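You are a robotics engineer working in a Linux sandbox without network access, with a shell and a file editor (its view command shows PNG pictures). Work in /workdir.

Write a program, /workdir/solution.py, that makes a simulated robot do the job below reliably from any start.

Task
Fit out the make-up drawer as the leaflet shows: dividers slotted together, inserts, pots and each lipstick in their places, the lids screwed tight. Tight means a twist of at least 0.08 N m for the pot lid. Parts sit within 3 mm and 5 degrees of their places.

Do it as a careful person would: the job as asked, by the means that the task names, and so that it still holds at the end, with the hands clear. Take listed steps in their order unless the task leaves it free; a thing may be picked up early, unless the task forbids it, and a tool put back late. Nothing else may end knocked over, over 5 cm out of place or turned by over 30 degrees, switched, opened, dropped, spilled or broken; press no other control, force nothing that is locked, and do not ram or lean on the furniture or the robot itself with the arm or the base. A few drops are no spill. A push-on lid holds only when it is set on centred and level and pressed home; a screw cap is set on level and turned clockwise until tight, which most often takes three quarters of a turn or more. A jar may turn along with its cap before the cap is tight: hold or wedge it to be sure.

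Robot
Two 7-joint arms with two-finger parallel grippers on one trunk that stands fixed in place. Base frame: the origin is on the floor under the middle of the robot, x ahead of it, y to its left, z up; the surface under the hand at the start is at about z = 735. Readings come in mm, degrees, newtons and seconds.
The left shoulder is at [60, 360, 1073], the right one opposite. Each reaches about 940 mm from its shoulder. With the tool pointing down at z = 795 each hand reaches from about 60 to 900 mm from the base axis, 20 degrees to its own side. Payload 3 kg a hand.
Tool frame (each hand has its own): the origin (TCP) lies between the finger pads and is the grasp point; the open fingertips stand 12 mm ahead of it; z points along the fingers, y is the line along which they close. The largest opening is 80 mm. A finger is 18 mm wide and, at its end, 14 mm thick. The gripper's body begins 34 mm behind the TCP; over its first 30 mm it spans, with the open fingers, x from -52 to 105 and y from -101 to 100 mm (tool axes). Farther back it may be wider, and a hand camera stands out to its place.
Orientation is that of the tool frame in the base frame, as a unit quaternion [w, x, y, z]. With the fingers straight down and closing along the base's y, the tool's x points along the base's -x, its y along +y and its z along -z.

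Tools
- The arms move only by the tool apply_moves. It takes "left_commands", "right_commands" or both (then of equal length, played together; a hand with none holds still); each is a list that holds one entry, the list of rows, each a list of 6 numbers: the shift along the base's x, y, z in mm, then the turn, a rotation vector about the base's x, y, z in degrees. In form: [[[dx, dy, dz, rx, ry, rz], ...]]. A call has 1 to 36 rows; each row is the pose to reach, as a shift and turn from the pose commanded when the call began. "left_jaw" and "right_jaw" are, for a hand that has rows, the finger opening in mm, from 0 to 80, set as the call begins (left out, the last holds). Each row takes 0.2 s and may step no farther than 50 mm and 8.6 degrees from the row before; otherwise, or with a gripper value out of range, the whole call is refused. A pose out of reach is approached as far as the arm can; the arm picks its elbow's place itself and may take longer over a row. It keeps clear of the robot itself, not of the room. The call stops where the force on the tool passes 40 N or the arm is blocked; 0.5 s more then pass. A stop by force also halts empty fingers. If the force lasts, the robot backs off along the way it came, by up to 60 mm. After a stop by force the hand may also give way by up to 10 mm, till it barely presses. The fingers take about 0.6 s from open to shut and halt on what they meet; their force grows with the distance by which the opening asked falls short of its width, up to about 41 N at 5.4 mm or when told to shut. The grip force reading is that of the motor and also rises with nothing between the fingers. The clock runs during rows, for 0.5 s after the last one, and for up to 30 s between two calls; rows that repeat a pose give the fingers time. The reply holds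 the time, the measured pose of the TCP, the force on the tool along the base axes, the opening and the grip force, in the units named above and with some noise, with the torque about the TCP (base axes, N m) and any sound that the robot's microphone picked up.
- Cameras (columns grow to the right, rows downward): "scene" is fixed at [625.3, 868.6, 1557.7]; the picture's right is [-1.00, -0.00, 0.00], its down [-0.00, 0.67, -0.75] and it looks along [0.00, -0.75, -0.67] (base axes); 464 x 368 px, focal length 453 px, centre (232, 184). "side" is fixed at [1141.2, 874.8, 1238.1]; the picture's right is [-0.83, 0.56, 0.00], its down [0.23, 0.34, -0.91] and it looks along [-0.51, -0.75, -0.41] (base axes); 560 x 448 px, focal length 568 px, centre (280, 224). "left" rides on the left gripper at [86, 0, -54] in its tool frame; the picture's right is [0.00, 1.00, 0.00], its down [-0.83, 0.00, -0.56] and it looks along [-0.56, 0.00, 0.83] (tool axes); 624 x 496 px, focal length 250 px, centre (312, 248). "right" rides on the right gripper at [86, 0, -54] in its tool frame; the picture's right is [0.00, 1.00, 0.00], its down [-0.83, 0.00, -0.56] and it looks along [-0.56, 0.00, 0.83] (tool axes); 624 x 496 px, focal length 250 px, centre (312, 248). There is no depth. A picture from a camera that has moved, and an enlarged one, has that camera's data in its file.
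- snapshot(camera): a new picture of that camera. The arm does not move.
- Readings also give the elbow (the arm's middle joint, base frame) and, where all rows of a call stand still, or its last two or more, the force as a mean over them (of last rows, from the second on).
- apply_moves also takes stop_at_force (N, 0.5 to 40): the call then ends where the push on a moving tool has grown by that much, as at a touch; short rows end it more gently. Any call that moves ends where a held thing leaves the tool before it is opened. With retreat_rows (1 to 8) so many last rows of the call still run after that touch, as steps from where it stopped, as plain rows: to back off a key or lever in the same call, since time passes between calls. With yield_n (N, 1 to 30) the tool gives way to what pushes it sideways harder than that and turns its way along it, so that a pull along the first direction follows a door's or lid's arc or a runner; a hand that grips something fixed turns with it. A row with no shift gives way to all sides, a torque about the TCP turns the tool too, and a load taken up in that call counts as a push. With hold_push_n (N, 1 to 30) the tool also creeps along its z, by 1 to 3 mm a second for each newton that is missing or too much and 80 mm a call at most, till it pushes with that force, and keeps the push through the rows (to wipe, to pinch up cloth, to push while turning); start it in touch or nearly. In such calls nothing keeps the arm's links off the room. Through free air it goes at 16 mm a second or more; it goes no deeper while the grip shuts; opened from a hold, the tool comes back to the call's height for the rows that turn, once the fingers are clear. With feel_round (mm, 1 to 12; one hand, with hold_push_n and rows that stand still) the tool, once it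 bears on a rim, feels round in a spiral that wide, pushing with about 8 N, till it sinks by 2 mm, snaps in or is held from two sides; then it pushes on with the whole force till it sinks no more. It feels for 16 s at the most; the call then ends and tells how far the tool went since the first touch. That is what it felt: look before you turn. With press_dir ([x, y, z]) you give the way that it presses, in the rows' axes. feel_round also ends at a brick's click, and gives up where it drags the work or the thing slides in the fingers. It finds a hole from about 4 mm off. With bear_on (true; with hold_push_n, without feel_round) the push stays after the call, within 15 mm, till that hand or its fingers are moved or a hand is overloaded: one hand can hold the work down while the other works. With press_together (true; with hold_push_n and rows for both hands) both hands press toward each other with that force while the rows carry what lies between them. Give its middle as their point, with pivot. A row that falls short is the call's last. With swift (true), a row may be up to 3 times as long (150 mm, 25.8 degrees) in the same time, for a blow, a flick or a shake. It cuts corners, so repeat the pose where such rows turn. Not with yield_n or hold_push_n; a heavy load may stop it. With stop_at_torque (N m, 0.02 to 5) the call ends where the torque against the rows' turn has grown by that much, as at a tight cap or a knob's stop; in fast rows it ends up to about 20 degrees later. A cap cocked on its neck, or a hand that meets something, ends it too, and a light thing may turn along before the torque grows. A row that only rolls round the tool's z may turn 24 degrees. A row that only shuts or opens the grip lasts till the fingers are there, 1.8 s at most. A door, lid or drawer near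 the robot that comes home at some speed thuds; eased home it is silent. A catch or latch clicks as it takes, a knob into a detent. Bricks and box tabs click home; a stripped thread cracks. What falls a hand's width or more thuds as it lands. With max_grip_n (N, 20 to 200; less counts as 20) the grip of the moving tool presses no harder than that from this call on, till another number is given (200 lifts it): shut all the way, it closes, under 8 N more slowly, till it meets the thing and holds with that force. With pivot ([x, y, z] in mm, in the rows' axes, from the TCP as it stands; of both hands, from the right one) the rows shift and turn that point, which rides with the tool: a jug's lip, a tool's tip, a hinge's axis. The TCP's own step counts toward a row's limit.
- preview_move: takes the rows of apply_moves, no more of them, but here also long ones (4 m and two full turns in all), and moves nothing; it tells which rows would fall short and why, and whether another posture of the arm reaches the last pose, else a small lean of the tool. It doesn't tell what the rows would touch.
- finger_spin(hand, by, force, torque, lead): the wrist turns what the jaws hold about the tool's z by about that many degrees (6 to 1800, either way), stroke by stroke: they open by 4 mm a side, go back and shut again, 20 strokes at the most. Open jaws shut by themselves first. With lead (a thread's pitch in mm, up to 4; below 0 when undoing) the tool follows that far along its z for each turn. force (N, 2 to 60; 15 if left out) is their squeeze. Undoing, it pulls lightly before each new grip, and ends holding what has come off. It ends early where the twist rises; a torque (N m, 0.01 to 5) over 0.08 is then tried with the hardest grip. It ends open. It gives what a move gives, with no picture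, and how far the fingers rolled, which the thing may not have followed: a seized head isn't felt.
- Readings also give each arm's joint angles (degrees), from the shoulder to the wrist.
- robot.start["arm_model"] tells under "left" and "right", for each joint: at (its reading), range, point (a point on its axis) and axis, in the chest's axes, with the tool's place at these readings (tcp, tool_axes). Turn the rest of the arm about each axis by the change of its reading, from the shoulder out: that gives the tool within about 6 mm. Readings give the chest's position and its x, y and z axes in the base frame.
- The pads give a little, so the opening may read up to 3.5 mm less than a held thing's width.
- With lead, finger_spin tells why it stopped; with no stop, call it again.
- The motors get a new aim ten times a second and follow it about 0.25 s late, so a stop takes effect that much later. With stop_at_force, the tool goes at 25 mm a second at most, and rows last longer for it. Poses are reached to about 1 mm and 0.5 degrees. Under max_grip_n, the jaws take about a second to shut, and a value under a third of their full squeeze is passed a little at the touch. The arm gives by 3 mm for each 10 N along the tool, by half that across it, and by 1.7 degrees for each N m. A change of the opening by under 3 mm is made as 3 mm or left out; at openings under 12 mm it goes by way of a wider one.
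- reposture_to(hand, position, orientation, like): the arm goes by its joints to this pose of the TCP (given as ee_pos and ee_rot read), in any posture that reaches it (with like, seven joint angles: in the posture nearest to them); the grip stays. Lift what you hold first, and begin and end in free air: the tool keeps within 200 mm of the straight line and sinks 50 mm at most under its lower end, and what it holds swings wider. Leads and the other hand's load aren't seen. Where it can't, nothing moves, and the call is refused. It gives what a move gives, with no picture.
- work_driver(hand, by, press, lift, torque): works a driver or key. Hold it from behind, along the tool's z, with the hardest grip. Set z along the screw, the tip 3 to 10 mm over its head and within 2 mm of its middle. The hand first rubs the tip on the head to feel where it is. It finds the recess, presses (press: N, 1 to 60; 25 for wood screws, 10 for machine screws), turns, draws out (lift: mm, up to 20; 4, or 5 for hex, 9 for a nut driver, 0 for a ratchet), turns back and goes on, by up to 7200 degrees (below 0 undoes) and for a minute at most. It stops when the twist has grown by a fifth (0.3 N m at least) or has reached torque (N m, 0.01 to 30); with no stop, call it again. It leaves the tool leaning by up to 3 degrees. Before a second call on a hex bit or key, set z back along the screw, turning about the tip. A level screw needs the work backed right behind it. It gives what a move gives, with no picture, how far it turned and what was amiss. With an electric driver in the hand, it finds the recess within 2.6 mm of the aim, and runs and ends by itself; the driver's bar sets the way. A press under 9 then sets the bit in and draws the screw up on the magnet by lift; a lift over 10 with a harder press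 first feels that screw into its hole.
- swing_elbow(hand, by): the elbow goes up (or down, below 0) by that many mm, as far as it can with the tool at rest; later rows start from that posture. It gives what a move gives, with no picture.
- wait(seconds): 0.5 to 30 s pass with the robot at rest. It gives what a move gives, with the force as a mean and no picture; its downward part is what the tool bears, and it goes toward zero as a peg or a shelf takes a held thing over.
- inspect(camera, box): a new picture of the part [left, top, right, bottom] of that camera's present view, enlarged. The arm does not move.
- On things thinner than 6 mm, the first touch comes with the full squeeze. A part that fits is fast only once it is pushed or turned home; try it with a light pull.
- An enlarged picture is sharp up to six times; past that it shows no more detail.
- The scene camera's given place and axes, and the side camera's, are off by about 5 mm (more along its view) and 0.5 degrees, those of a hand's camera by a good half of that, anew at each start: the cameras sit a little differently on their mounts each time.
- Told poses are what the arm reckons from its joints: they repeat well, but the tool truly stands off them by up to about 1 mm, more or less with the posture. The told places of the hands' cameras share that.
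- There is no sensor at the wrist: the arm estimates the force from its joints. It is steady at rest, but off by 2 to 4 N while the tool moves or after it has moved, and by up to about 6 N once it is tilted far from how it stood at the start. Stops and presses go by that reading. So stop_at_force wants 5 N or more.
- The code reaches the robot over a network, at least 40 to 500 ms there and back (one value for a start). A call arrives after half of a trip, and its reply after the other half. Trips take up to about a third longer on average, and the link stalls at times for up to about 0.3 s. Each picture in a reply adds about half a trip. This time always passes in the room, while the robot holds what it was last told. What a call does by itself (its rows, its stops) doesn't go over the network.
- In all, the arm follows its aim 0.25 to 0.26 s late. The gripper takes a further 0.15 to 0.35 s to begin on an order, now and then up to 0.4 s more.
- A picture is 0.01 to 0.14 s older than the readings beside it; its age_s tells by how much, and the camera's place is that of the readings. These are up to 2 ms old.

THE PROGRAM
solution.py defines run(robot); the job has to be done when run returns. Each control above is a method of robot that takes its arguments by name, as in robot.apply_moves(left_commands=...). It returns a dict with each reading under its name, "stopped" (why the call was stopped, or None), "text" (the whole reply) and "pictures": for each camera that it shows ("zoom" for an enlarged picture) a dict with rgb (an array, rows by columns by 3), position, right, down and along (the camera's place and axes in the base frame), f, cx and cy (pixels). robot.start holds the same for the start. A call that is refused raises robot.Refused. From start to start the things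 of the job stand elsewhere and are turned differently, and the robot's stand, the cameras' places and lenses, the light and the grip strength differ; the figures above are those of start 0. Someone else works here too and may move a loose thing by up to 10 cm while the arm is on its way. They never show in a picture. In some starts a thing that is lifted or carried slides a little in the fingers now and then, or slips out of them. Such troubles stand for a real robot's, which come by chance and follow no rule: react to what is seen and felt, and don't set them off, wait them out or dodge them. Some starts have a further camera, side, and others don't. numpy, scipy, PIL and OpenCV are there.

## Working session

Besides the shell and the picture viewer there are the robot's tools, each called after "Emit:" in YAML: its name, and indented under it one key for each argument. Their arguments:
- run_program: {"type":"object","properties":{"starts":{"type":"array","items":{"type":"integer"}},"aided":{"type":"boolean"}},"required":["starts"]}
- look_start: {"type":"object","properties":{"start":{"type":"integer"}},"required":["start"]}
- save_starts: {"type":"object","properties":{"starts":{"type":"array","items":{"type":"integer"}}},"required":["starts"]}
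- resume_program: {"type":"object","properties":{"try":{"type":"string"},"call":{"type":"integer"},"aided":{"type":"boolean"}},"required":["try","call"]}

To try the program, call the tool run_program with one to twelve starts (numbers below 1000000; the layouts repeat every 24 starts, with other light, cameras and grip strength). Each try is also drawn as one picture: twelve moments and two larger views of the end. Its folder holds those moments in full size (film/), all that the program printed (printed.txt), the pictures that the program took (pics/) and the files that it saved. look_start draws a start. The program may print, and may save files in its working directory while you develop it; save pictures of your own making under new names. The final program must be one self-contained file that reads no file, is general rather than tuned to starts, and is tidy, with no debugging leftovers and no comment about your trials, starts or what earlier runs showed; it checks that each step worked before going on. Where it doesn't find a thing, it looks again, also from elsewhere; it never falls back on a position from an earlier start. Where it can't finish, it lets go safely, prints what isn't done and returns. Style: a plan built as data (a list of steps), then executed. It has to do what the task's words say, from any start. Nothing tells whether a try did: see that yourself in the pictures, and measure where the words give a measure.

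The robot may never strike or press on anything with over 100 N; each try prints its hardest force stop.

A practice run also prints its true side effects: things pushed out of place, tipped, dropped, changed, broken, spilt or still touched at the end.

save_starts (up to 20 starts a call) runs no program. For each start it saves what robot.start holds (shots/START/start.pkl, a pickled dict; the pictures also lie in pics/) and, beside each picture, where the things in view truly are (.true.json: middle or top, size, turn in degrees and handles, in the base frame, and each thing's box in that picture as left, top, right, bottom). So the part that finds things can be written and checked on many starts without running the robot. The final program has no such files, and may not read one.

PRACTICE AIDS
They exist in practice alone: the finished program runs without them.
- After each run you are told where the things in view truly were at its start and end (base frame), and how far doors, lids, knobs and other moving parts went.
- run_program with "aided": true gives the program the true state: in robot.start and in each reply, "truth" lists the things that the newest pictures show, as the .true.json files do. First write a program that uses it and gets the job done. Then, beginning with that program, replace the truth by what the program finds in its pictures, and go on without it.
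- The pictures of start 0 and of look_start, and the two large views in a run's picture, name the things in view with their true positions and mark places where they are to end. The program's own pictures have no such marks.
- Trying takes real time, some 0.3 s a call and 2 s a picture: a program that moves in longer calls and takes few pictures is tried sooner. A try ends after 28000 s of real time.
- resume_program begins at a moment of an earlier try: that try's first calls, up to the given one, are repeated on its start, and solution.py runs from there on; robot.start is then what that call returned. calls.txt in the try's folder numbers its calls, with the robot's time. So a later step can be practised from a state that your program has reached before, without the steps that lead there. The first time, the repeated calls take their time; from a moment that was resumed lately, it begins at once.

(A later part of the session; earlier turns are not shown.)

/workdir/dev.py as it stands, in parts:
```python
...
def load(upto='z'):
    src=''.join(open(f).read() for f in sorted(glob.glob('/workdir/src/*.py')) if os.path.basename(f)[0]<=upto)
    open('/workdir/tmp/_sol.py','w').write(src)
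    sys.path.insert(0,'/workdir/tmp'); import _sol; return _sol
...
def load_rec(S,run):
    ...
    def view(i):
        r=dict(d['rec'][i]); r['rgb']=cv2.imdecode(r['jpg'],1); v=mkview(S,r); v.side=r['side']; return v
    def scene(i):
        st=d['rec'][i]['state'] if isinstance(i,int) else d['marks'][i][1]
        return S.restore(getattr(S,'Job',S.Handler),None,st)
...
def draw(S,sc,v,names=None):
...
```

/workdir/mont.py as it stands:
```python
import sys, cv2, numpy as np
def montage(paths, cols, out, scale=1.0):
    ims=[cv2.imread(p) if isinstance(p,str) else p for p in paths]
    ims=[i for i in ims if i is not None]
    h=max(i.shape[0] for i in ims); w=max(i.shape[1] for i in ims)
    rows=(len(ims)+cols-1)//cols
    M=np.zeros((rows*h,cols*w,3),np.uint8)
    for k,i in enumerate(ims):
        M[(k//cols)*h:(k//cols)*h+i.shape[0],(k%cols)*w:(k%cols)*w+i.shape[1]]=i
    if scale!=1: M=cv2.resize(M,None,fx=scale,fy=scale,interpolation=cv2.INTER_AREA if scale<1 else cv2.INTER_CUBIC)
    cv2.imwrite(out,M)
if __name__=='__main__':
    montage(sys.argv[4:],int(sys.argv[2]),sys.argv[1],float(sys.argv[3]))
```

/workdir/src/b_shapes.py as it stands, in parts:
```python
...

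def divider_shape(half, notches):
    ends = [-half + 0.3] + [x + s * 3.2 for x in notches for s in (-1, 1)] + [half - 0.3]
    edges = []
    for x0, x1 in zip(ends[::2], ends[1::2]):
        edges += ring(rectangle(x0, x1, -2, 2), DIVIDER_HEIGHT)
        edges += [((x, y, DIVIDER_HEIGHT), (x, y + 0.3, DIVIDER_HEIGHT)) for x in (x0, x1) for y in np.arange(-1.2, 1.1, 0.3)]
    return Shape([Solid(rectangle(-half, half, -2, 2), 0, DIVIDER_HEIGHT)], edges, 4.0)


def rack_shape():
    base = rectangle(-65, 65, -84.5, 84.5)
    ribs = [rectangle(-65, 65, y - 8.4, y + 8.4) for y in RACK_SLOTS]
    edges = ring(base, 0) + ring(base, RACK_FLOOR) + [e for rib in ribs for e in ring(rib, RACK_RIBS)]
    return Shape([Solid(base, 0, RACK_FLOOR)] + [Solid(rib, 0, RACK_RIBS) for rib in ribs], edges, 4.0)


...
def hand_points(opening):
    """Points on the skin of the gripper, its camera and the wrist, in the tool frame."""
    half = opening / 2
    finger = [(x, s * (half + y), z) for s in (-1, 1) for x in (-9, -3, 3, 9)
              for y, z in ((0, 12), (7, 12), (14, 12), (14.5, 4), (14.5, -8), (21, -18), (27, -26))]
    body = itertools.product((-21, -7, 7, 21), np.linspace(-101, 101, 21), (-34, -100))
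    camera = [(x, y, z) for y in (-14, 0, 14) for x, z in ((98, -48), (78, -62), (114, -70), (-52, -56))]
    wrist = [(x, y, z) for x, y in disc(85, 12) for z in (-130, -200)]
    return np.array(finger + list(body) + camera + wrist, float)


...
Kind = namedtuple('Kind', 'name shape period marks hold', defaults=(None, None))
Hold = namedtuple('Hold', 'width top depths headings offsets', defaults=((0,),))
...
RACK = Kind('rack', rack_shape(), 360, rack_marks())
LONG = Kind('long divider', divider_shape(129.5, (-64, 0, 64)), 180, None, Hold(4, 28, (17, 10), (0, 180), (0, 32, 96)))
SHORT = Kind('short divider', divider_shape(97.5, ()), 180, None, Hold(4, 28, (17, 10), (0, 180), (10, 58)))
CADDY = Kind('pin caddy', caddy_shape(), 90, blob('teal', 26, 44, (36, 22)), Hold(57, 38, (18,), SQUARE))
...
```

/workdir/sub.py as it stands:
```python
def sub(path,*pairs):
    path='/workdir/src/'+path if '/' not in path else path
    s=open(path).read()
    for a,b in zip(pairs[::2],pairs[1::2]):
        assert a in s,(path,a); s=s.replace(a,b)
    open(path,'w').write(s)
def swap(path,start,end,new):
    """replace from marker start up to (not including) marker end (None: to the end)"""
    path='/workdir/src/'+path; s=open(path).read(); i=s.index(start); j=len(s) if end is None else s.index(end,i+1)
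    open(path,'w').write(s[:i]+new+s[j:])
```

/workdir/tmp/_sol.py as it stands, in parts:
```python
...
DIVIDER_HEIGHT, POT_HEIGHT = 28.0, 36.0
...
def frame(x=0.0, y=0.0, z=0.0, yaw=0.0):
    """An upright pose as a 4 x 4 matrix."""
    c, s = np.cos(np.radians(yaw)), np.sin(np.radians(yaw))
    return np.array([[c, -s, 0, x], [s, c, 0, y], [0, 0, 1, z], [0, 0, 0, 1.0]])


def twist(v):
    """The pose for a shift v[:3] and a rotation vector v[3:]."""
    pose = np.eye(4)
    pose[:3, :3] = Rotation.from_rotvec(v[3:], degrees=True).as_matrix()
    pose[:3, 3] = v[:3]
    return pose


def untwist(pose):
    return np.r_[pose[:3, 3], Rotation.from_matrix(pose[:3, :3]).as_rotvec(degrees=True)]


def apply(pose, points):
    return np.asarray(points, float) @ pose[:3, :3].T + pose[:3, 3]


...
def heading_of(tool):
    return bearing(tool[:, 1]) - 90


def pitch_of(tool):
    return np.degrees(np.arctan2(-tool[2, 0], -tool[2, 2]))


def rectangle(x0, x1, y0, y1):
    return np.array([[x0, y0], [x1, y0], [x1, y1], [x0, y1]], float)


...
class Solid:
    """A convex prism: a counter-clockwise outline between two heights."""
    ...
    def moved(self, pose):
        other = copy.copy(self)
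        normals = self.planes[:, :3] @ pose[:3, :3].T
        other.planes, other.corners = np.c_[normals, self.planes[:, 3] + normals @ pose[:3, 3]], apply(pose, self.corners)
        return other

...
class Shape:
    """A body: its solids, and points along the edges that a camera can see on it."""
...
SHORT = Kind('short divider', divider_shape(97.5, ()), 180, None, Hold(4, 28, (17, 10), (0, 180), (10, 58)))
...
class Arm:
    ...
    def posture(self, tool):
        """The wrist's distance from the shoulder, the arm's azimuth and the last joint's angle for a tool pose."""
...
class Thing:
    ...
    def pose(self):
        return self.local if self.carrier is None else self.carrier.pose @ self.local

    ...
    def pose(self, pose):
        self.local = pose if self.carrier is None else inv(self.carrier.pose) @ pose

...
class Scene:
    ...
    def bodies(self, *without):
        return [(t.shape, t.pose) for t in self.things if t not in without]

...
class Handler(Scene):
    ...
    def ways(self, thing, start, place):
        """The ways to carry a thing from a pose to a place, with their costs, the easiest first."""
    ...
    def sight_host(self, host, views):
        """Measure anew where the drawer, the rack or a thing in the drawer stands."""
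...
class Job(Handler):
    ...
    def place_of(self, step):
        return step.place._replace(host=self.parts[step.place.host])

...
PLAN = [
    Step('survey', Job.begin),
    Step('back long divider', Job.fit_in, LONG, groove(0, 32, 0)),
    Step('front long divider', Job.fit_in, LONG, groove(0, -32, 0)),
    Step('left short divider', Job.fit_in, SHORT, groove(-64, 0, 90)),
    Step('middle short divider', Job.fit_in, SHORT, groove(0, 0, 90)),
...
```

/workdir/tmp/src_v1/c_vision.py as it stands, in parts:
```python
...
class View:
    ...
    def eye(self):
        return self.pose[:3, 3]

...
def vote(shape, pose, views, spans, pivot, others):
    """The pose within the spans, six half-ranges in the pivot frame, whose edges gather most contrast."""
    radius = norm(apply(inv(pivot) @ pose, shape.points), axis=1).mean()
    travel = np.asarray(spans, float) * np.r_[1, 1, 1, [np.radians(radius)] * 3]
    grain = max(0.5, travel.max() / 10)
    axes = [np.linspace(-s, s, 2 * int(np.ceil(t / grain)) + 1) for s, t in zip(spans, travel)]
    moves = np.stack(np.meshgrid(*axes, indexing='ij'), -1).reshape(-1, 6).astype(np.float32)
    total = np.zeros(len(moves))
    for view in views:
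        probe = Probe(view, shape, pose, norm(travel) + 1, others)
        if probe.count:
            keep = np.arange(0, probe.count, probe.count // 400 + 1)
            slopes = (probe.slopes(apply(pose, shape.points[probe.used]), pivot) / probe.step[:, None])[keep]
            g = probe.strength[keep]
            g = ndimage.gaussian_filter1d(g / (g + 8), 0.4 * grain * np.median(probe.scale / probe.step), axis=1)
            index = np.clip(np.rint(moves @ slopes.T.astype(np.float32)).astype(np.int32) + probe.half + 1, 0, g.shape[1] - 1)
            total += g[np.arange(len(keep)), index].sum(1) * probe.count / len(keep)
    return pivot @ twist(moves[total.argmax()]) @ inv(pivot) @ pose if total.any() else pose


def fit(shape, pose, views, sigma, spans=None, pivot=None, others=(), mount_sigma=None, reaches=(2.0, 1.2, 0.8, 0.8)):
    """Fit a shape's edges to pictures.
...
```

View /workdir/tmp/a.png

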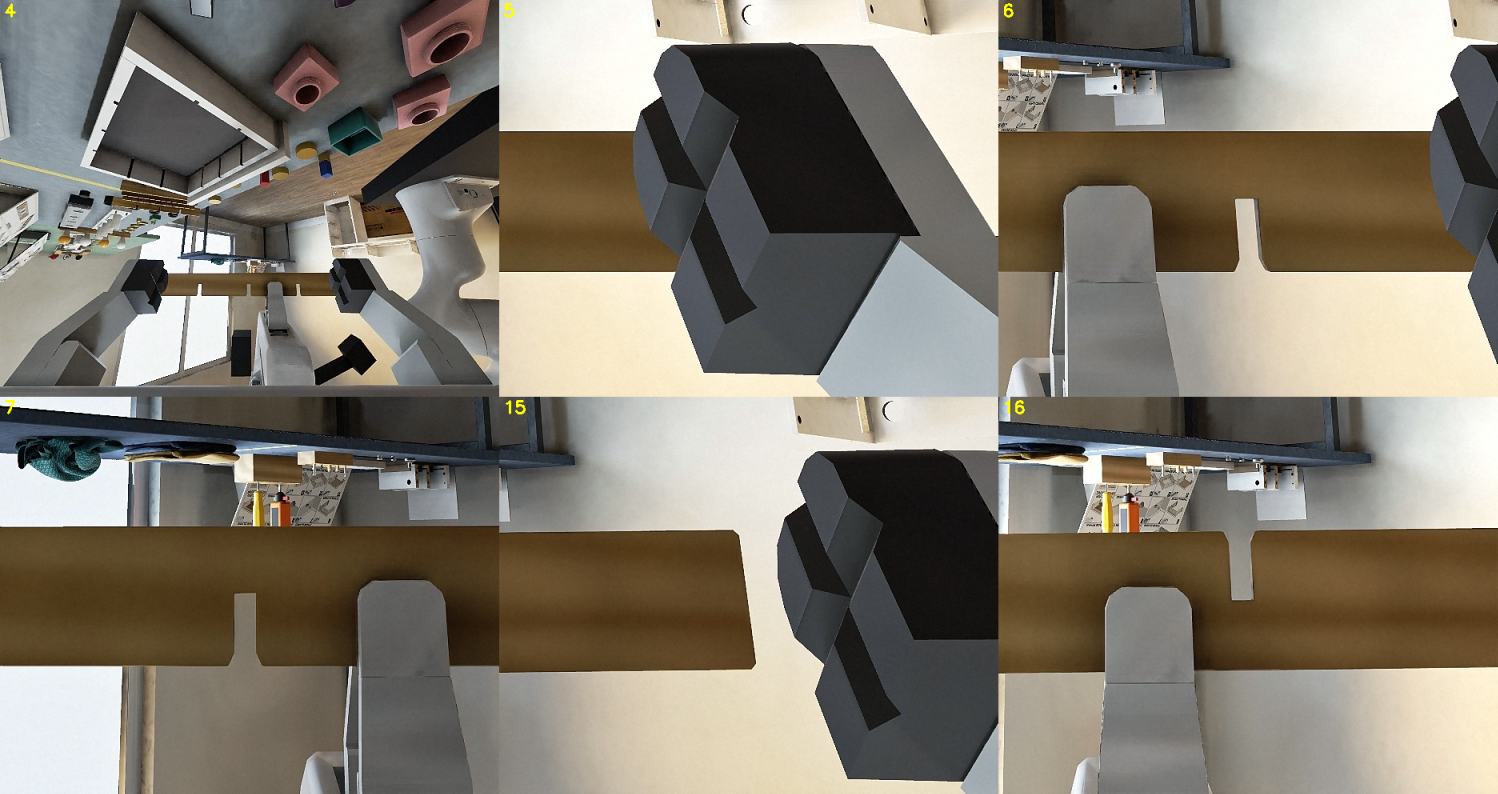

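```bash
cd /workdir
python3 - <<'E'
from sub import *
import inspect; print(inspect.getsource(sub), inspect.getsource(swap))
E
```

```text
def sub(path,*pairs):
    path='/workdir/src/'+path if '/' not in path else path
    s=open(path).read()
    for a,b in zip(pairs[::2],pairs[1::2]):
        assert a in s,(path,a); s=s.replace(a,b)
    open(path,'w').write(s)
 def swap(path,start,end,new):
    """replace from marker start up to (not including) marker end (None: to the end)"""
    path='/workdir/src/'+path; s=open(path).read(); i=s.index(start); j=len(s) if end is None else s.index(end,i+1)
    open(path,'w').write(s[:i]+new+s[j:])
```

```bash
cd /workdir && cp -r src tmp/src_v2 && python3 - <<'E'
from sub import *
swap('b_shapes.py','def divider_shape','def rack_shape','''def divider_shape(half, notches, pose):
    """A plate with notches half way down from its upper edge, turned to a pose."""
    ends = [-half] + [x + s * 2.25 for x in notches for s in (-1, 1)] + [half]
    lines = [((1.2 - half, 0), (half - 1.2, 0))] + [((x, 1.2), (x, 14)) for x in (-half, half)]
    lines += [((x - 2.25, 13.5), (x + 2.25, 13.5)) for x in notches]
    corners, solids = [(0.4 - half, 0.4), (half - 0.4, 0.4)], [Solid(rectangle(-half, half, -2, 2), 0, 13.5)]
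    for x0, x1 in zip(ends[::2], ends[1::2]):
        lines += [((x0 + 1.2, 28), (x1 - 1.2, 28)), ((x0, 14), (x0, 26)), ((x1, 14), (x1, 26))]
        corners += [(x0 + 0.5, 27.6), (x1 - 0.5, 27.6)]
        solids.append(Solid(rectangle(x0, x1, -2, 2), 13, DIVIDER_HEIGHT))
    edges = [((x0, y, z0), (x1, y, z1)) for (x0, z0), (x1, z1) in lines for y in (-2, 2)]
    edges += [((x, y, z), (x, y + 0.3, z)) for x, z in corners for y in np.arange(-1.2, 1.1, 0.3)]
    return Shape([s.moved(pose) for s in solids], [apply(pose, edge) for edge in edges], 4.0)


''')
sub('b_shapes.py',"LONG = Kind('long divider', divider_shape(129.5, (-64, 0, 64)), 180, None, Hold(4, 28, (17, 10), (0, 180), (0, 32, 96)))","LONG = Kind('long divider', divider_shape(129.5, (-64, 0, 64), np.eye(4)), 180, None, Hold(4, 28, (17, 10), (0, 180), (0, 32, 96)))",
"divider_shape(97.5, ())","divider_shape(97.5, (-32, 32), twist([0, 0, DIVIDER_HEIGHT, 180, 0, 0]))",
"""    camera = [(x, y, z) for y in (-14, 0, 14) for x, z in ((98, -48), (78, -62), (114, -70), (-52, -56))]""",
"""    profile = ((94, -48), (76, -59), (106, -64), (-28, -44.5), (-40, -44.5), (-52, -44.5))
    camera = [(x, y, z) for y in (-22, -11, 0, 11, 22) for x, z in profile]""",
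"body = itertools.product((-21, -7, 7, 21)","body = itertools.product((-19, -6, 6, 19)")
sub('c_vision.py',"    return pivot @ twist(moves[total.argmax()])","    total *= 1 - 0.004 * ((moves / np.maximum(spans, 1e-6)) ** 2).sum(1)\n    return pivot @ twist(moves[total.argmax()])")
E
cat > t20.py <<'E'
from dev import *; S=load(); from _sol import *
run=sys.argv[1]; d,view,scene=load_rec(S,run)
from mont import montage
ims=[]
for i in map(int,sys.argv[2:]):
    sc=scene(i); arm=next(a for a in sc.arms if sc.load(a)); th=sc.load(arm); V=[view(i)]
    if i+1<len(d['rec']) and d['rec'][i+1]['call']==d['rec'][i]['call']+1: V.append(view(i+1))
    arm.pose=V[0].tool
    if i==int(sys.argv[2]): g0=th.gripped
    start=arm.pose@g0; pivot=frame(*arm.pose[:3,3],heading_of(arm.pose)); others=sc.bodies(th)
    out=[]
    for sig,spans in (([0.5,0.7,0.3,0.2,0.2,0.5],None),([1,0.7,1,0.2,1,0.5],[2,1,2,0,0,0]),([1,.7,2,.2,2,.5],[2,1,3,0,8,0])):
        f=fit(th.shape,start,V,sig,spans,pivot,others); out+= [untwist(inv(pivot)@f.pose@inv(start)@pivot),round(f.score,2)]
    print(i,len(V),*out,f.count)
    th.pose=f.pose; ims.append(draw(S,sc,V[-1],['divider']))
montage(ims[:6],3,'/workdir/tmp/a.png',0.8)
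E
python3 t20.py 030_start32 37 39 41 42 44 46 48 49 51 53 55 57 62 64 74
```

```text
37 2 [-0.06 -0.33  0.11 -0.06 -0.01  0.1 ] 0.94 [-2.2  -0.43  0.66  0.02  0.09  0.09] 0.97 [-0.27 -0.39  1.75 -0.02 -3.92  0.03] 0.81 96
39 2 [-0.07 -0.33  0.11 -0.06 -0.01  0.09] 0.97 [-1.75 -0.42  0.62  0.02  0.12  0.08] 0.99 [-0.2  -0.38  1.85 -0.04 -4.1   0.08] 0.73 94
41 1 [-0.03 -0.31  0.07 -0.05 -0.    0.17] 1.0 [-1.63 -0.43  0.81  0.    0.14  0.14] 1.0 [-0.13 -0.37  0.55 -0.03  0.14  0.15] 1.0 51
42 2 [-0.07 -0.42  0.14 -0.11 -0.   -0.05] 0.93 [-1.75 -0.52  0.85 -0.02  0.28 -0.06] 0.97 [ 0.78 -0.49  2.56 -0.07 -4.95  0.  ] 0.65 89
44 2 [-0.07 -0.4   0.13 -0.1   0.   -0.03] 0.96 [-1.75 -0.49  0.85 -0.02  0.32 -0.03] 0.95 [ 0.8  -0.46  2.59 -0.07 -4.78  0.08] 0.67 91
46 2 [-0.07 -0.43  0.12 -0.09  0.01 -0.04] 0.98 [-2.22 -0.51  0.71 -0.03  0.36 -0.02] 1.0 [ 0.87 -0.51  2.   -0.05 -3.57 -0.05] 0.71 91
48 1 [-0.03 -0.33  0.   -0.01  0.03 -0.05] 0.96 [-1.13 -0.43  0.87  0.03  0.63 -0.01] 1.0 [-0.13 -0.35 -0.01 -0.02  3.08  0.18] 1.0 57
49 2 [-0.03 -0.28 -0.09  0.07  0.09 -0.12] 0.93 [-0.14 -0.2  -1.17 -0.02  0.56  0.03] 0.91 [-0.15 -0.24  0.32 -0.01  1.99  0.12] 0.99 115
51 2 [-0.05 -0.37 -0.04  0.05  0.07 -0.08] 0.83 [-2.15 -0.37 -1.69  0.02  0.37  0.09] 0.9 [-0.25 -0.36  0.21 -0.    2.15  0.11] 0.99 114
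53 2 [-0.06 -0.31 -0.04  0.04  0.06 -0.27] 0.8 [-1.64 -0.37  0.5   0.08  1.74 -0.18] 0.97 [-0.24 -0.3   0.33 -0.01  2.22 -0.08] 0.95 108
55 2 [-0.07 -0.42 -0.01  0.    0.04 -0.36] 0.79 [-1.7  -0.48  0.46  0.05  1.62 -0.29] 0.94 [-0.17 -0.42  0.25 -0.03  2.25 -0.21] 0.92 105
57 2 [-0.07 -0.45 -0.01 -0.    0.04 -0.34] 0.8 [-2.22 -0.46 -1.57 -0.    0.17 -0.2 ] 0.89 [-0.15 -0.45  0.36 -0.04  2.23 -0.18] 0.94 106
62 2 [-0.06 -0.42 -0.01 -0.01  0.05 -0.08] 0.77 [-1.71 -0.42 -1.68 -0.02  0.51  0.03] 0.93 [-0.17 -0.41  0.34 -0.05  2.5   0.07] 1.0 112
64 2 [-0.06 -0.35  0.01 -0.01  0.04 -0.05] 0.76 [-2.19 -0.37 -1.76 -0.02  0.4   0.05] 0.92 [-0.22 -0.36  0.49 -0.04  2.63  0.08] 0.99 113
74 1 [-0.03 -0.42  0.02 -0.04 -0.01  0.16] 0.7 [-1.63 -0.49  1.96 -0.02  0.    0.12] 0.8 [-0.19 -0.51  0.69  0.01  3.78  0.22] 0.98 56
```

View /workdir/tmp/a.png

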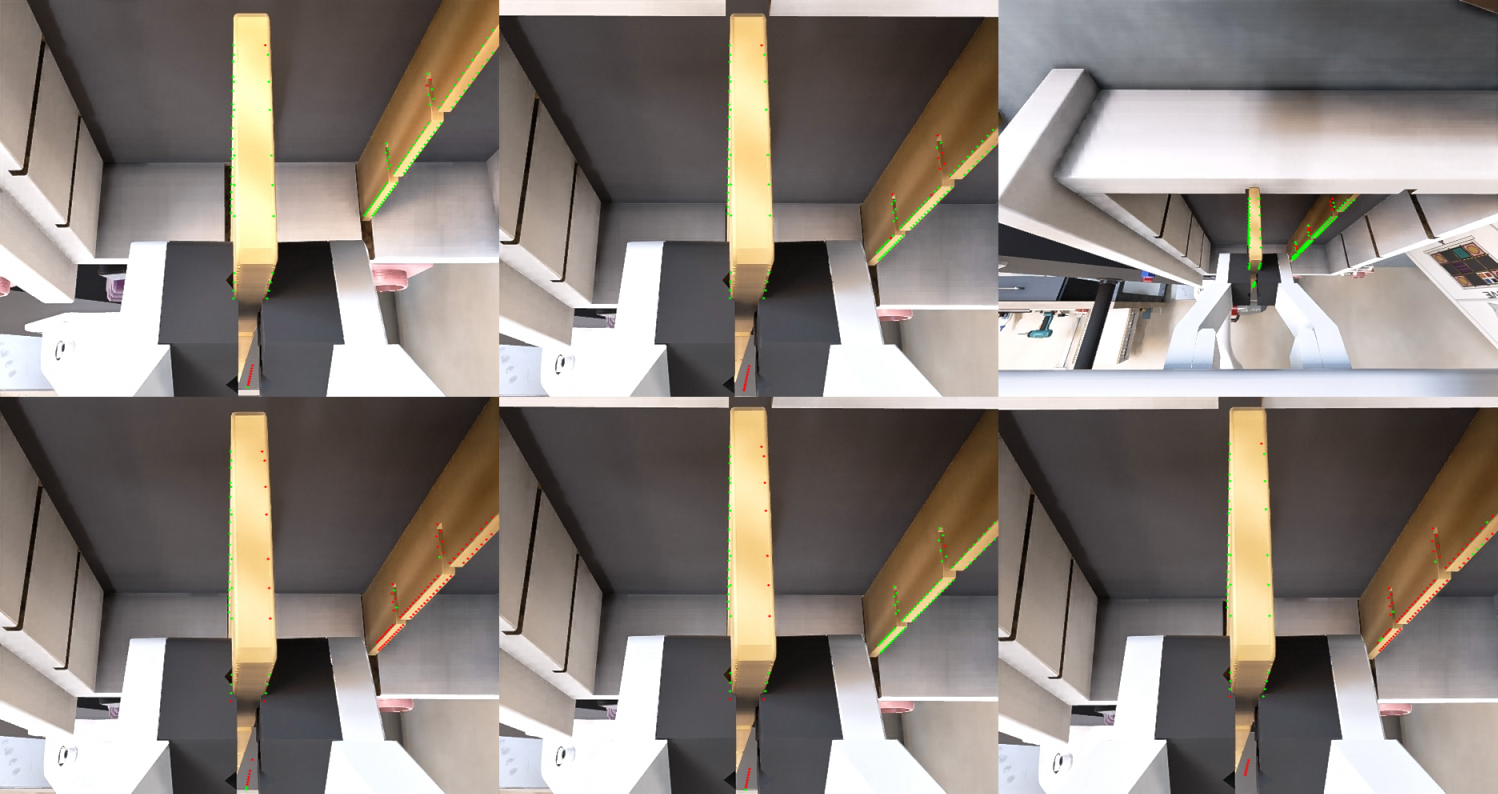

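```bash
cd /workdir && python3 - <<'E'
from sub import *
sub('b_shapes.py',"[(0.4 - half, 0.4), (half - 0.4, 0.4)]","[(-half, 1.2), (half, 1.2)]","[(x0 + 0.5, 27.6), (x1 - 0.5, 27.6)]","[(x0 + 1.2, 28), (x1 - 1.2, 28), (x0, 26.6), (x1, 26.6)]")
sub('/workdir/t20.py',"([1,.7,2,.2,2,.5],[2,1,3,0,8,0])","([.3,.7,.3,.2,2,.5],[0,1,0,0,8,0])")
E
python3 t20.py 030_start32 37 39 42 49 53 74 41 44 46 48 51 55 57 62 64;  python3 t20.py 030_start32 25 27 29 31 >tmp/o; cat tmp/o; python3 t20.py 030_start32 37 39 42 49 53 74 >/dev/null
```

```text
37 2 [-0.06 -0.31 -0.08 -0.08 -0.07  0.11] 0.87 [-3.77 -0.41  0.46 -0.02  0.24  0.16] 0.96 [ 0.14 -0.37  0.74 -0.06  1.31  0.37] 0.83 169
39 2 [-0.14 -0.32 -0.02 -0.07 -0.05  0.1 ] 0.86 [-3.04 -0.4   0.41 -0.01  0.17  0.12] 0.98 [-0.01 -0.37  0.01 -0.05  3.17  0.2 ] 0.81 176
42 2 [-0.06 -0.41  0.09 -0.12  0.02 -0.04] 0.84 [-3.06 -0.44  0.4  -0.12  0.54  0.05] 0.96 [-0.04 -0.4   0.01 -0.14  0.2   0.  ] 0.85 156
49 2 [ 0.38 -0.29  0.66  0.06  0.23 -0.07] 0.76 [-2.87 -0.29  0.48  0.02  1.96  0.13] 0.99 [-0.01 -0.21  0.07 -0.04  1.82  0.11] 0.89 171
53 2 [ 0.51 -0.31  0.78  0.01  0.15 -0.23] 0.76 [-3.37 -0.37  0.47  0.04  2.19 -0.05] 0.98 [ 0.03 -0.31 -0.14  0.03  5.58 -0.03] 0.83 180
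74 1 [ 0.05 -0.4   0.21 -0.05  0.02  0.18] 0.74 [-0.93 -0.46  1.95 -0.04  0.06  0.21] 0.82 [ 0.01 -0.43  0.1  -0.04  3.6   0.23] 0.89 85
41 1 [-0.09 -0.31 -0.04 -0.06 -0.02  0.18] 0.99 [-3.18 -0.37  0.29 -0.05  0.47  0.28] 0.98 [ 0.13 -0.35  0.36 -0.06  2.15  0.39] 0.79 86
44 2 [-0.01 -0.39  0.13 -0.1   0.02 -0.02] 0.87 [-3.67 -0.44  0.52 -0.1   0.6   0.08] 0.97 [ 0.1  -0.46  0.53 -0.07  2.36  0.1 ] 0.8 162
46 2 [ 0.03 -0.43  0.1  -0.09  0.04 -0.03] 0.88 [-3.64 -0.48  0.53 -0.08  0.58  0.07] 1.0 [ 0.03 -0.5   0.03 -0.03  3.53  0.07] 0.84 167
48 1 [ 0.23 -0.36  0.4   0.    0.1  -0.09] 0.92 [-2.74 -0.44  0.82  0.02  0.63  0.02] 0.96 [ 0.13 -0.36  0.36 -0.02  3.59  0.24] 0.97 86
51 2 [ 0.46 -0.38  0.65  0.04  0.19 -0.04] 0.76 [-2.6  -0.41  0.31  0.03  2.08  0.12] 0.99 [ 0.14 -0.32  0.75 -0.08  3.29  0.29] 0.89 174
55 2 [ 0.31 -0.42  0.72 -0.01  0.16 -0.34] 0.77 [-2.83 -0.48  0.43  0.03  2.01 -0.23] 0.97 [ 0.03 -0.43  0.17 -0.02  4.75 -0.16] 0.8 168
57 2 [ 0.27 -0.46  0.75 -0.02  0.2  -0.31] 0.79 [-2.99 -0.5   0.48 -0.    2.13 -0.17] 0.93 [ 0.02 -0.5  -0.13  0.02  5.57 -0.13] 0.84 175
62 2 [ 0.51 -0.42  0.85 -0.02  0.2  -0.08] 0.8 [-3.37 -0.47  0.48 -0.03  2.44  0.09] 1.0 [ 0.09 -0.43  0.17 -0.05  5.08  0.13] 0.86 179
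64 2 [ 0.55 -0.35  0.95 -0.02  0.19 -0.05] 0.81 [-3.33 -0.42  0.61  0.01  2.37  0.05] 0.99 [ 0.08 -0.37  0.23 -0.03  5.16  0.1 ] 0.85 180
25 2 [-0.99 -0.22 -0.29  0.01 -0.22  0.14] 0.9 [-1.34 -0.23 -0.17  0.02 -0.22  0.14] 0.9 [-0.43 -0.2  -0.59  0.   -0.48  0.12] 0.87 266
27 2 [-1.17 -0.21 -0.21  0.01 -0.23  0.12] 0.97 [-1.4  -0.23 -0.12  0.02 -0.17  0.12] 0.97 [-0.48 -0.2  -0.55  0.02 -0.46  0.1 ] 0.91 265
29 2 [-0.98 -0.15 -0.29  0.05 -0.25  0.23] 0.96 [-1.36 -0.16 -0.22  0.04 -0.25  0.23] 0.94 [-0.44 -0.15 -0.59  0.05 -0.45  0.23] 0.91 267
31 1 [-0.72 -0.16 -0.32  0.04 -0.16  0.27] 0.96 [-0.98 -0.15 -0.35  0.04 -0.25  0.26] 0.96 [-0.31 -0.14 -0.54  0.04 -0.3   0.26] 0.96 124
```

View /workdir/tmp/a.png

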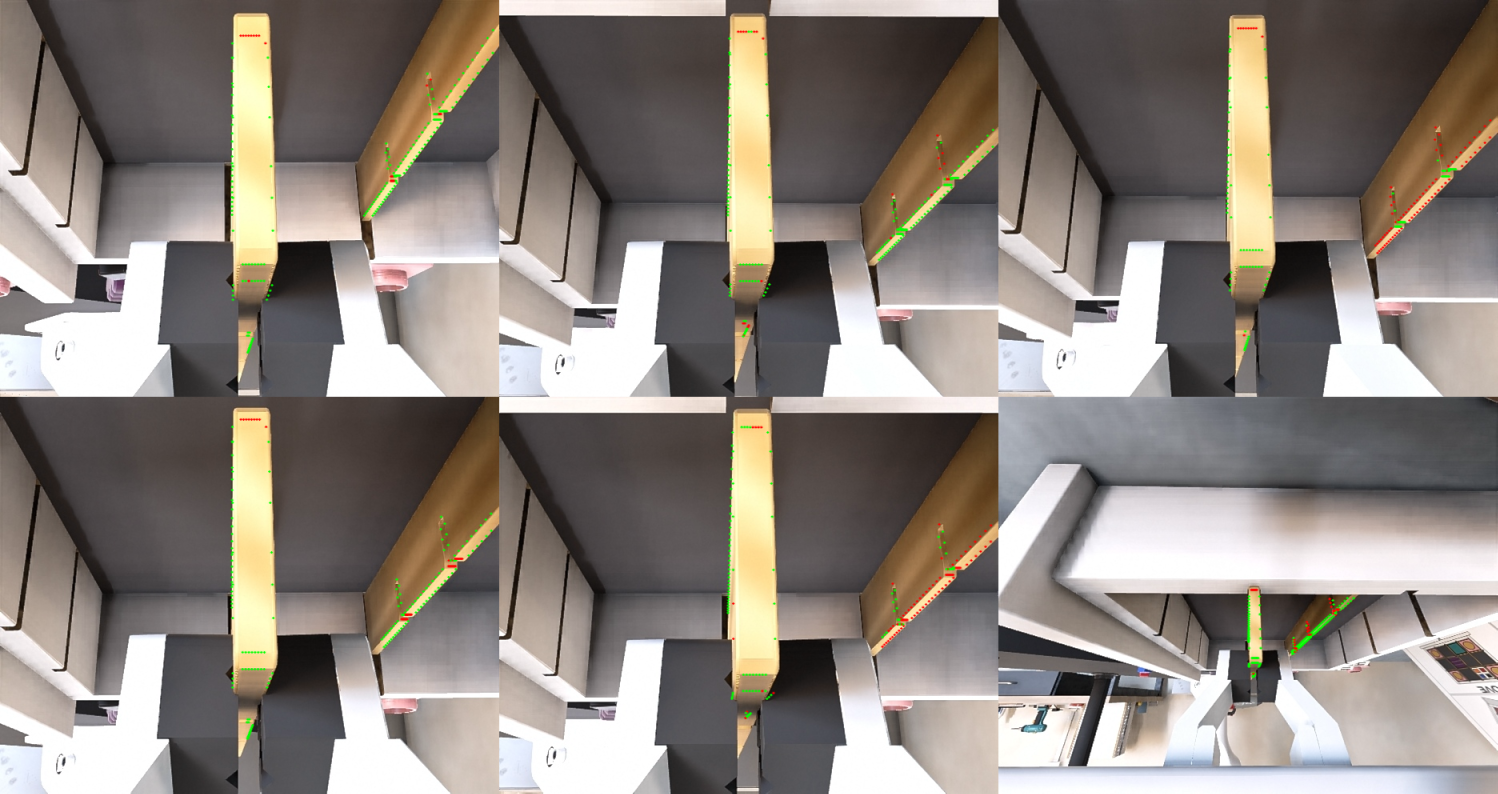

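```bash
cd /workdir && cat > t21.py <<'E'
from dev import *; S=load(); from _sol import *
run=sys.argv[1]; d,view,scene=load_rec(S,run)
from mont import montage
ims=[]
for i in map(int,sys.argv[2:]):
    sc=scene(i); V=[view(i)]; tool=V[0].tool
    th=min((t for t in sc.things if t.carrier is sc.rack),key=lambda t: abs(apply(inv(t.pose),tool[:3,3])[1]))
    sc.sight_host(sc.rack,V)
    f=fit(th.shape,th.pose,V,[2,0.3,0,0,0,0.2],[5,0,0,0,0,0],others=sc.bodies(th))
    print(i,th.kind.name,untwist(inv(th.pose)@f.pose),f.score,f.count,f.pose[:2,3]); th.pose=f.pose; ims.append(draw(S,sc,V[-1],['divider','rack']))
montage(ims[:6],3,'/workdir/tmp/a.png',0.8)
E
python3 t21.py 030_start32 23 24 35 36 | grep -v host; grep -E "relook|grip" runs/030_start25/log.txt | cut -c1-100; python3 t21.py 030_start25 23 24 37 38 56 57 89 90 | grep -v host
```

```text
23 long divider [-0.02  0.03 -0.    0.    0.    0.01] 0.8904109589041096 292 [913.69 238.6 ]
24 long divider [ 0.91  0.08 -0.    0.    0.    0.02] 0.872852233676976 291 [913.89 238.73]
35 long divider [-0.08  0.13 -0.    0.    0.    0.03] 0.8082191780821918 292 [942.84 257.56]
36 long divider [-0.29  0.13 -0.    0.    0.    0.02] 0.7849056603773585 265 [942.97 257.76]
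[78/24] relook long divider [-0.06  0.09  0.   -0.    0.   -0.06] 0.88 188
[80/25] relook long divider [-0.19  0.05 -0.   -0.   -0.    0.07] 0.82 127
[82/25] grip long divider 3.5 [ 0.25  0.19 -0.09 -0.08 -0.26 -0.16]
[108/38] relook long divider [ 0.12  0.08  0.   -0.   -0.   -0.02] 0.93 188
[110/39] relook long divider [-0.13  0.04 -0.   -0.    0.   -0.05] 0.9 125
[112/39] grip long divider 3.5 [-0.62 -0.02  0.31 -0.34  0.12  0.21]
[146/57] relook short divider [-0.1  -0.03  0.    0.   -0.   -0.  ] 0.93 114
[148/58] relook short divider [-0.01  0.    0.   -0.    0.   -0.01] 0.87 99
[150/58] grip short divider 3.5 [ 0.47  0.04 -0.03 -0.12 -0.11 -0.01]
[207/90] relook short divider [-0.66  0.04  0.   -0.   -0.   -0.  ] 0.93 114
[209/91] relook short divider [-1.26  0.05  0.   -0.    0.   -0.01] 0.87 101
[211/91] grip short divider 3.5 [ 0.04  0.89 -0.02 -0.22 -0.09  0.19]
[272/121] relook short divider [-1.21 -0.04  0.    0.   -0.    0.07] 0.98 114
[274/122] relook short divider [-1.12  0.01  0.   -0.    0.    0.01] 1. 101
[276/122] grip short divider 3.5 [-0.42  0.69 -0.13  0.04  0.36 -0.02]
23 long divider [-0.06  0.21  0.    0.    0.    0.01] 0.7766666666666666 300 [867.77 312.03]
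24 long divider [-0.02  0.1  -0.   -0.    0.    0.02] 0.8883720930232558 215 [867.74 311.76]
37 long divider [-0.04  0.08  0.   -0.   -0.   -0.02] 0.8862876254180602 299 [895.87 332.88]
38 long divider [-0.05  0.02 -0.   -0.    0.   -0.03] 0.909952606635071 211 [895.95 332.89]
56 short divider [-3.11 -0.03  0.    0.   -0.   -0.05] 0.8791946308724832 149 [782.05 251.14]
57 short divider [-0.3  -0.07  0.   -0.    0.    0.09] 0.9568345323741008 139 [783.92 248.9 ]
89 short divider [-0.33  0.1   0.    0.   -0.   -0.03] 0.9133333333333333 150 [811.91 270.27]
90 short divider [-0.11  0.07  0.   -0.    0.   -0.02] 0.951048951048951 143 [811.77 270.42]
```

```bash
cd /workdir && sed -i 's/(\[1,0.7,1,0.2,1,0.5\],\[2,1,2,0,0,0\])/([1.5,0.7,1,0.2,1,0.5],[4,1,2,0,0,0])/' t20.py; grep -E "load" runs/030_start25/log.txt | cut -d' ' -f1 | tr '\n' ' '; python3 t20.py 030_start25 25 27 29 31 33; python3 t20.py 030_start25 39 41 43 45 46 48 50 52;  python3 t20.py 030_start25 58 60 62 64 66 68 70 72 73 75 77 79 81 83 85; python3 t20.py 030_start25 91 93 95 96 98 109 111 114
```

```text
[88/27] [91/29] [94/31] [97/33] [99/34] [117/41] [120/43] [123/45] [125/46] [129/48] [132/50] [135/52] [137/53] [156/60] [159/62] [162/64] [165/66] [168/68] [171/70] [174/72] [177/73] [180/75] [183/77] [186/79] [189/81] [192/83] [195/85] [198/86] [217/93] [220/95] [222/96] [226/98] [229/100] [232/102] [235/104] [238/106] [241/108] [244/109] [248/111] [251/113] [253/114] [257/116] [260/118] [262/119] [282/124] [285/126] [287/127] [291/129] [294/131] [297/133] [299/134] [303/136] [306/138] [309/140] [312/142] [314/143] [318/145] [321/147] [324/149] [326/150] 25 2 [-0.42  0.49 -0.07 -0.07 -0.07  0.15] 0.87 [-0.51  0.5  -0.03 -0.07 -0.11  0.15] 0.87 [-0.22  0.48 -0.21 -0.07 -0.22  0.16] 0.88 216
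27 2 [-0.36  0.35 -0.1  -0.07 -0.14  0.22] 0.86 [-0.2   0.36 -0.24 -0.06 -0.33  0.22] 0.85 [-0.15  0.34 -0.25 -0.07 -0.35  0.23] 0.85 216
29 2 [-0.47  0.3   0.02 -0.05 -0.09  0.23] 0.83 [-0.69  0.33  0.18 -0.07 -0.04  0.23] 0.85 [-0.26  0.29 -0.14 -0.05 -0.25  0.24] 0.83 216
31 2 [-0.38  0.33 -0.03 -0.05 -0.13  0.36] 0.78 [-0.41  0.34 -0.03 -0.05 -0.21  0.36] 0.8 [-0.16  0.32 -0.18 -0.05 -0.32  0.36] 0.81 216
33 1 [-0.31  0.36 -0.05  0.   -0.06  0.37] 0.84 [-1.17  0.45  0.52  0.01  0.19  0.34] 0.87 [-0.12  0.35 -0.15  0.   -0.28  0.38] 0.84 93
39 2 [-0.42  0.48  0.17 -0.01 -0.01  0.11] 0.88 [-1.09  0.51  0.66 -0.03  0.25  0.11] 0.88 [-0.21  0.48  0.06 -0.01 -0.12  0.11] 0.88 214
41 2 [-0.47  0.54  0.29 -0.04 -0.1   0.14] 0.94 [-1.29  0.58  0.9  -0.07  0.17  0.13] 0.94 [-0.15  0.55  0.13 -0.06 -0.32  0.14] 0.91 216
43 2 [-0.47  0.52  0.19 -0.03 -0.03  0.15] 0.85 [-1.18  0.56  0.73 -0.05  0.2   0.13] 0.84 [-0.22  0.52  0.05 -0.03 -0.17  0.15] 0.85 214
45 1 [ 0.07  0.49 -0.08 -0.01  0.11  0.1 ] 0.83 [-2.02  0.62  2.59 -0.04 -0.87  0.12] 0.83 [-0.06  0.49 -0.06 -0.01  0.37  0.1 ] 0.86 99
46 2 [ 0.23  0.52 -0.03 -0.06  0.36  0.15] 0.86 [-2.    0.63  2.44 -0.12  0.06  0.15] 0.88 [-0.15  0.56  0.16 -0.08  0.89  0.15] 0.9 222
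48 2 [ 0.21  0.48 -0.01 -0.06  0.33  0.16] 0.92 [-2.13  0.62  2.58 -0.13 -0.01  0.16] 0.91 [-0.13  0.49  0.19 -0.07  0.79  0.15] 0.95 220
50 2 [ 0.12  0.54 -0.07 -0.05  0.35  0.12] 0.93 [-2.09  0.63  2.48 -0.09 -0.11  0.13] 0.85 [-0.16  0.56  0.14 -0.06  0.75  0.11] 0.92 218
52 1 [0.33 0.53 0.06 0.02 0.1  0.16] 0.88 [-0.67  0.54  0.69  0.01  0.71  0.15] 0.89 [0.07 0.59 0.13 0.01 0.51 0.12] 0.85 94
58 2 [ 0.32  0.49  0.21 -0.05  0.14 -0.24] 0.98 [-0.61  0.5   1.42 -0.06  0.29 -0.24] 0.98 [-0.09  0.47 -0.03 -0.04  4.57 -0.27] 0.99 190
60 2 [ 0.57  0.49  0.22 -0.06  0.1  -0.23] 0.99 [-0.47  0.5   0.96 -0.07  0.76 -0.24] 0.99 [-0.1   0.47 -0.07 -0.06  1.69 -0.25] 0.99 174
62 2 [ 0.51  0.45  0.23 -0.05  0.12 -0.31] 0.98 [-0.04  0.46  0.94 -0.05  0.18 -0.31] 0.97 [0.25 0.7  0.25 0.03 0.69 0.33] 0.97 184
64 2 [ 0.46  0.51  0.18 -0.06  0.09 -0.27] 0.98 [-0.58  0.53  0.88 -0.08  0.69 -0.28] 0.99 [-0.11  0.51 -0.09 -0.07  1.42 -0.29] 0.99 174
66 2 [ 0.48  0.46  0.22 -0.04  0.11 -0.31] 0.98 [-0.07  0.47  0.91 -0.05  0.16 -0.31] 0.97 [0.23 0.69 0.24 0.05 0.64 0.32] 0.97 182
68 2 [ 0.42  0.49  0.22 -0.05  0.13 -0.25] 0.97 [-0.17  0.5   0.92 -0.06  0.31 -0.25] 0.98 [ 0.04  0.48 -0.02 -0.07  1.32 -0.26] 0.99 188
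70 2 [0.51 0.72 0.28 0.04 0.06 0.17] 1.0 [-1.52  0.82  2.45 -0.03  0.03  0.16] 1.0 [-0.01  0.73  0.1   0.04  1.11  0.14] 1.0 171
72 1 [-0.56  0.48 -0.18  0.   -0.05 -0.37] 1.0 [-1.22  0.51  0.01 -0.    0.16 -0.39] 1.0 [-0.03  0.5  -0.02  0.   -1.48 -0.36] 1.0 69
73 2 [-0.58  0.53 -0.18  0.05 -0.11 -0.02] 0.81 [-0.23  0.69  0.08  0.04 -1.13  0.31] 0.92 [ 0.    0.69  0.07  0.04 -1.47  0.31] 0.93 176
75 2 [-0.6   0.42 -0.16 -0.05 -0.04 -0.34] 0.98 [-1.53  0.45  0.41 -0.06  0.48 -0.35] 0.98 [-0.08  0.42 -0.05 -0.05 -1.06 -0.32] 0.97 163
77 2 [ 0.13  0.52  0.07  0.06 -0.04  0.05] 0.81 [ 0.3   0.53 -0.21  0.06 -1.4   0.1 ] 0.9 [ 0.16  0.73  0.12  0.07 -1.67  0.53] 0.88 172
79 2 [-0.69  0.6  -0.13  0.08 -0.08  0.13] 0.91 [-2.16  0.71  1.68  0.05 -0.31  0.12] 0.93 [ 0.13  0.62  0.15  0.05 -1.75  0.21] 0.94 169
81 2 [-0.61  0.49 -0.17 -0.05 -0.04 -0.3 ] 0.98 [-0.48  0.48 -0.89 -0.05  0.55 -0.32] 0.96 [-0.08  0.49 -0.05 -0.05 -1.08 -0.29] 0.96 161
83 2 [ 0.13  0.45  0.01 -0.06 -0.01 -0.26] 0.87 [-1.18  0.47 -0.35 -0.03  0.81 -0.32] 0.95 [ 0.15  0.45  0.08 -0.05 -1.62 -0.24] 0.96 168
85 1 [-0.58  0.42 -0.17 -0.01 -0.05 -0.52] 0.99 [-1.64  0.43  0.52 -0.01  0.26 -0.51] 0.97 [-0.03  0.42 -0.02 -0.   -1.44 -0.51] 0.92 71
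91 2 [ 0.75  0.48  0.27 -0.07  0.11 -0.22] 0.96 [ 0.93  0.49 -0.05 -0.09  0.49 -0.22] 0.98 [ 0.2   0.49  0.1  -0.08  4.48 -0.23] 0.99 194
93 2 [ 0.89  0.44  0.28 -0.05  0.08 -0.32] 0.99 [ 0.62  0.45  0.71 -0.08  0.02 -0.32] 0.97 [0.04 0.7  0.13 0.05 1.49 0.3 ] 0.91 176
95 1 [-0.46  0.41 -0.16 -0.   -0.04 -0.5 ] 1.0 [-0.07  0.43 -1.   -0.    0.26 -0.52] 1.0 [-0.02  0.41 -0.02  0.   -1.11 -0.5 ] 1.0 69
96 2 [-0.65  0.57 -0.14  0.09 -0.08  0.01] 0.83 [-2.15  0.69  1.53  0.04 -0.35  0.06] 0.84 [ 0.24  0.61  0.2   0.05 -1.95  0.08] 0.76 170
98 2 [-0.88  0.47 -0.2  -0.05  0.01 -0.27] 0.98 [ 0.04  0.49  0.17 -0.06 -1.62 -0.24] 0.91 [ 0.27  0.47  0.16 -0.05 -2.05 -0.23] 1.0 166
109 2 [ 0.58  0.45  0.18 -0.   -0.01 -0.35] 0.91 [ 1.17  0.43 -0.52  0.01 -0.3  -0.34] 0.9 [  0.21   0.44   0.12  -0.02 -11.43  -0.15] 1.0 136
111 2 [ 0.48  0.37  0.11 -0.02 -0.   -0.4 ] 0.91 [-4.96  0.45 -0.53  0.04 -0.69 -0.47] 0.99 [  0.14   0.35   0.06  -0.02 -11.12  -0.33] 0.96 136
114 2 [ 0.69  0.42  0.15 -0.02 -0.01 -0.4 ] 0.9 [-4.14  0.46 -2.03  0.05 -1.66 -0.45] 1.0 [ 0.37  0.44  0.2  -0.02 -4.18 -0.36] 0.85 156
```

```bash
cd /workdir && cat t13.py; cat > t22.py <<'E'
from dev import *; S=load(); from _sol import *
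d,view,scene=load_rec(S,'030_start25'); sc=scene('s3'); place=sc.place_of(PLAN[3])
for th in [t for t in sc.things if t.kind is SHORT]:
    for c,w in itertools.islice(sc.ways(th,th.pose,place),6):
        print(round(c,2),w.arm.side,w.grip[:3,3],round(pitch_of(w.grip)),round(heading_of(w.grip)),np.round(w.arm.posture(th.pose@w.grip)),np.round(w.arm.posture(sc.drawer.pose@w.goal@w.grip)),w.drop)
    print()
E
python3 t22.py
```

```text
"""offline plan feasibility from survey data / truth"""
from dev import *; S=load(); from truth import truth
import time,itertools
S.log=lambda *a: None
def mk(side,st):
    a=S.Arm.__new__(S.Arm); a.side=side; a.sign=1 if side=='left' else -1; m=st['arm_model'][side]; a.shoulder=np.add(st['chest position'],m['point'][1]); a.roll_range=m['range'][6]; a.pose=S.tool_pose(346,525*a.sign,1100,0); return a
def scene(s):
    st=pickle.load(open(f'shots/{s}/start.pkl','rb')); T=truth(s); j=S.Job.__new__(S.Job); j.arms=[mk(x,st) for x in ('left','right')]; j.things=[]; j.missing=[]
    D=[t for t in T if 'drawer' in t['name']][0]
    j.drawer=j.add(S.DRAWER,S.frame(*D['centre'][:2],735,D['yaw'])@S.frame(0,20.5)); j.leaflet=None
    dv=[t for t in T if 'divider' in t['name']]; m=np.mean([x['centre'][:2] for x in dv],0); R=S.frame(*m,735,dv[0]['yaw'])
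    L=[t for t in dv if 'long' in t['name']][0]
    if S.apply(np.linalg.inv(R),L['centre'])[1]<0: R=R@S.frame(yaw=180)
    j.rack=j.add(S.RACK,R); j.rack_home=R
    for y in S.RACK_SLOTS: j.add(S.LONG if y>0 else S.SHORT,R@S.frame(0,y,10),j.rack)
    for t in T:
        for k,_ in S.STOCK:
            if t['name'].endswith(k.name): j.add(k,S.frame(*t['centre'][:2],735,t['yaw']))
    j.parts={'drawer':j.drawer}; j.table=S.hull(np.vstack([t.corners for t in j.loose()+[j.drawer]])); return j
if __name__=='__main__':
  for s in map(int,sys.argv[1:]):
    j=scene(s); out=''; t0=time.time()
    for step in S.PLAN[1:]:
        if step.action is S.Job.fit_in:
            pl=j.place_of(step); sp=[t for t in j.things if t.kind is step.kind and t not in j.parts.values()]
            if not sp: t=j.add(step.kind,S.frame(0,0,0)); o='.'; goal=pl.pose
            else:
                t=min(sp,key=lambda t:j.effort(t,t.pose,pl)); c,w=next(j.ways(t,t.pose,pl),(None,None))
                o='NONE' if w is None else '%s%.0f'%(w.arm.side[0],c)+('p%d'%round(S.pitch_of(w.grip)) if abs(S.pitch_of(w.grip))>15 else '')+('o%d'%np.linalg.norm(w.grip[:2,3]) if np.linalg.norm(w.grip[:2,3])>20 else '')+('d%d'%w.drop if w.drop else '')
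            t.hand_to(pl.host); t.local=pl.pose; j.parts[step.name]=t; out+=' '+o
        elif step.action is S.Job.tighten:
            try: L,a,h,p=j.stroke_for(j.parts[step.name]); out+='[%s%d/%d]'%(a.side[0],L,p)
            except S.Trouble: out+='[NONE]'
    print(s,out.replace(' .[','['),'%.0fs'%(time.time()-t0),flush=True)
2.31 left [-58.    0.   23.3] 0 0 [614.  -5. -48.] [612. -20. -24.] 0.0
2.73 left [-10.    0.   30.3] 0 0 [645.  -8. -45.] [655. -21. -23.] 0.0
3.3 left [-57.54   0.    24.31] -7 0 [630.  -7. -46.] [634. -21. -23.] 0.0
3.31 left [-58.46   0.    24.31] 7 0 [598.  -4. -49.] [591. -19. -25.] 0.0
3.73 left [-10.89   0.    31.31] 7 0 [629.  -7. -46.] [633. -21. -23.] 0.0
3.94 left [-58.    0.   30.3] 0 0 [612.  -5. -48.] [611. -20. -24.] 0.0

2.32 left [-58.    0.   23.3] 0 0 [639.  -4. -49.] [612. -20. -24.] 0.0
3.25 left [-10.    0.   30.3] 0 0 [670.  -6. -47.] [655. -21. -23.] 0.0
3.31 left [-57.54   0.    24.31] -7 0 [656.  -5. -48.] [634. -21. -23.] 0.0
3.32 left [-58.46   0.    24.31] 7 0 [625.  -2. -51.] [591. -19. -25.] 0.0
3.75 left [-10.89   0.    31.31] 7 0 [654.  -5. -48.] [633. -21. -23.] 0.0
3.95 left [-58.    0.   30.3] 0 0 [638.  -4. -49.] [611. -20. -24.] 0.0

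2.63 left [-58.    0.   23.3] 0 0 [666.  -2. -51.] [612. -20. -24.] 0.0
2.96 left [-10.    0.   23.3] 0 0 [697.  -5. -48.] [656. -21. -23.] 0.0
3.33 left [-58.46   0.    24.31] 7 0 [652.  -0. -53.] [591. -19. -25.] 0.0
3.86 left [-10.46   0.    24.31] 7 0 [681.  -3. -50.] [634. -21. -23.] 4.0
4.22 left [-58.    0.   30.3] 0 0 [665.  -2. -51.] [611. -20. -24.] 0.0
4.34 left [-58.92   0.    25.11] 14 0 [639.   1. -54.] [573. -18. -26.] 0.0
```

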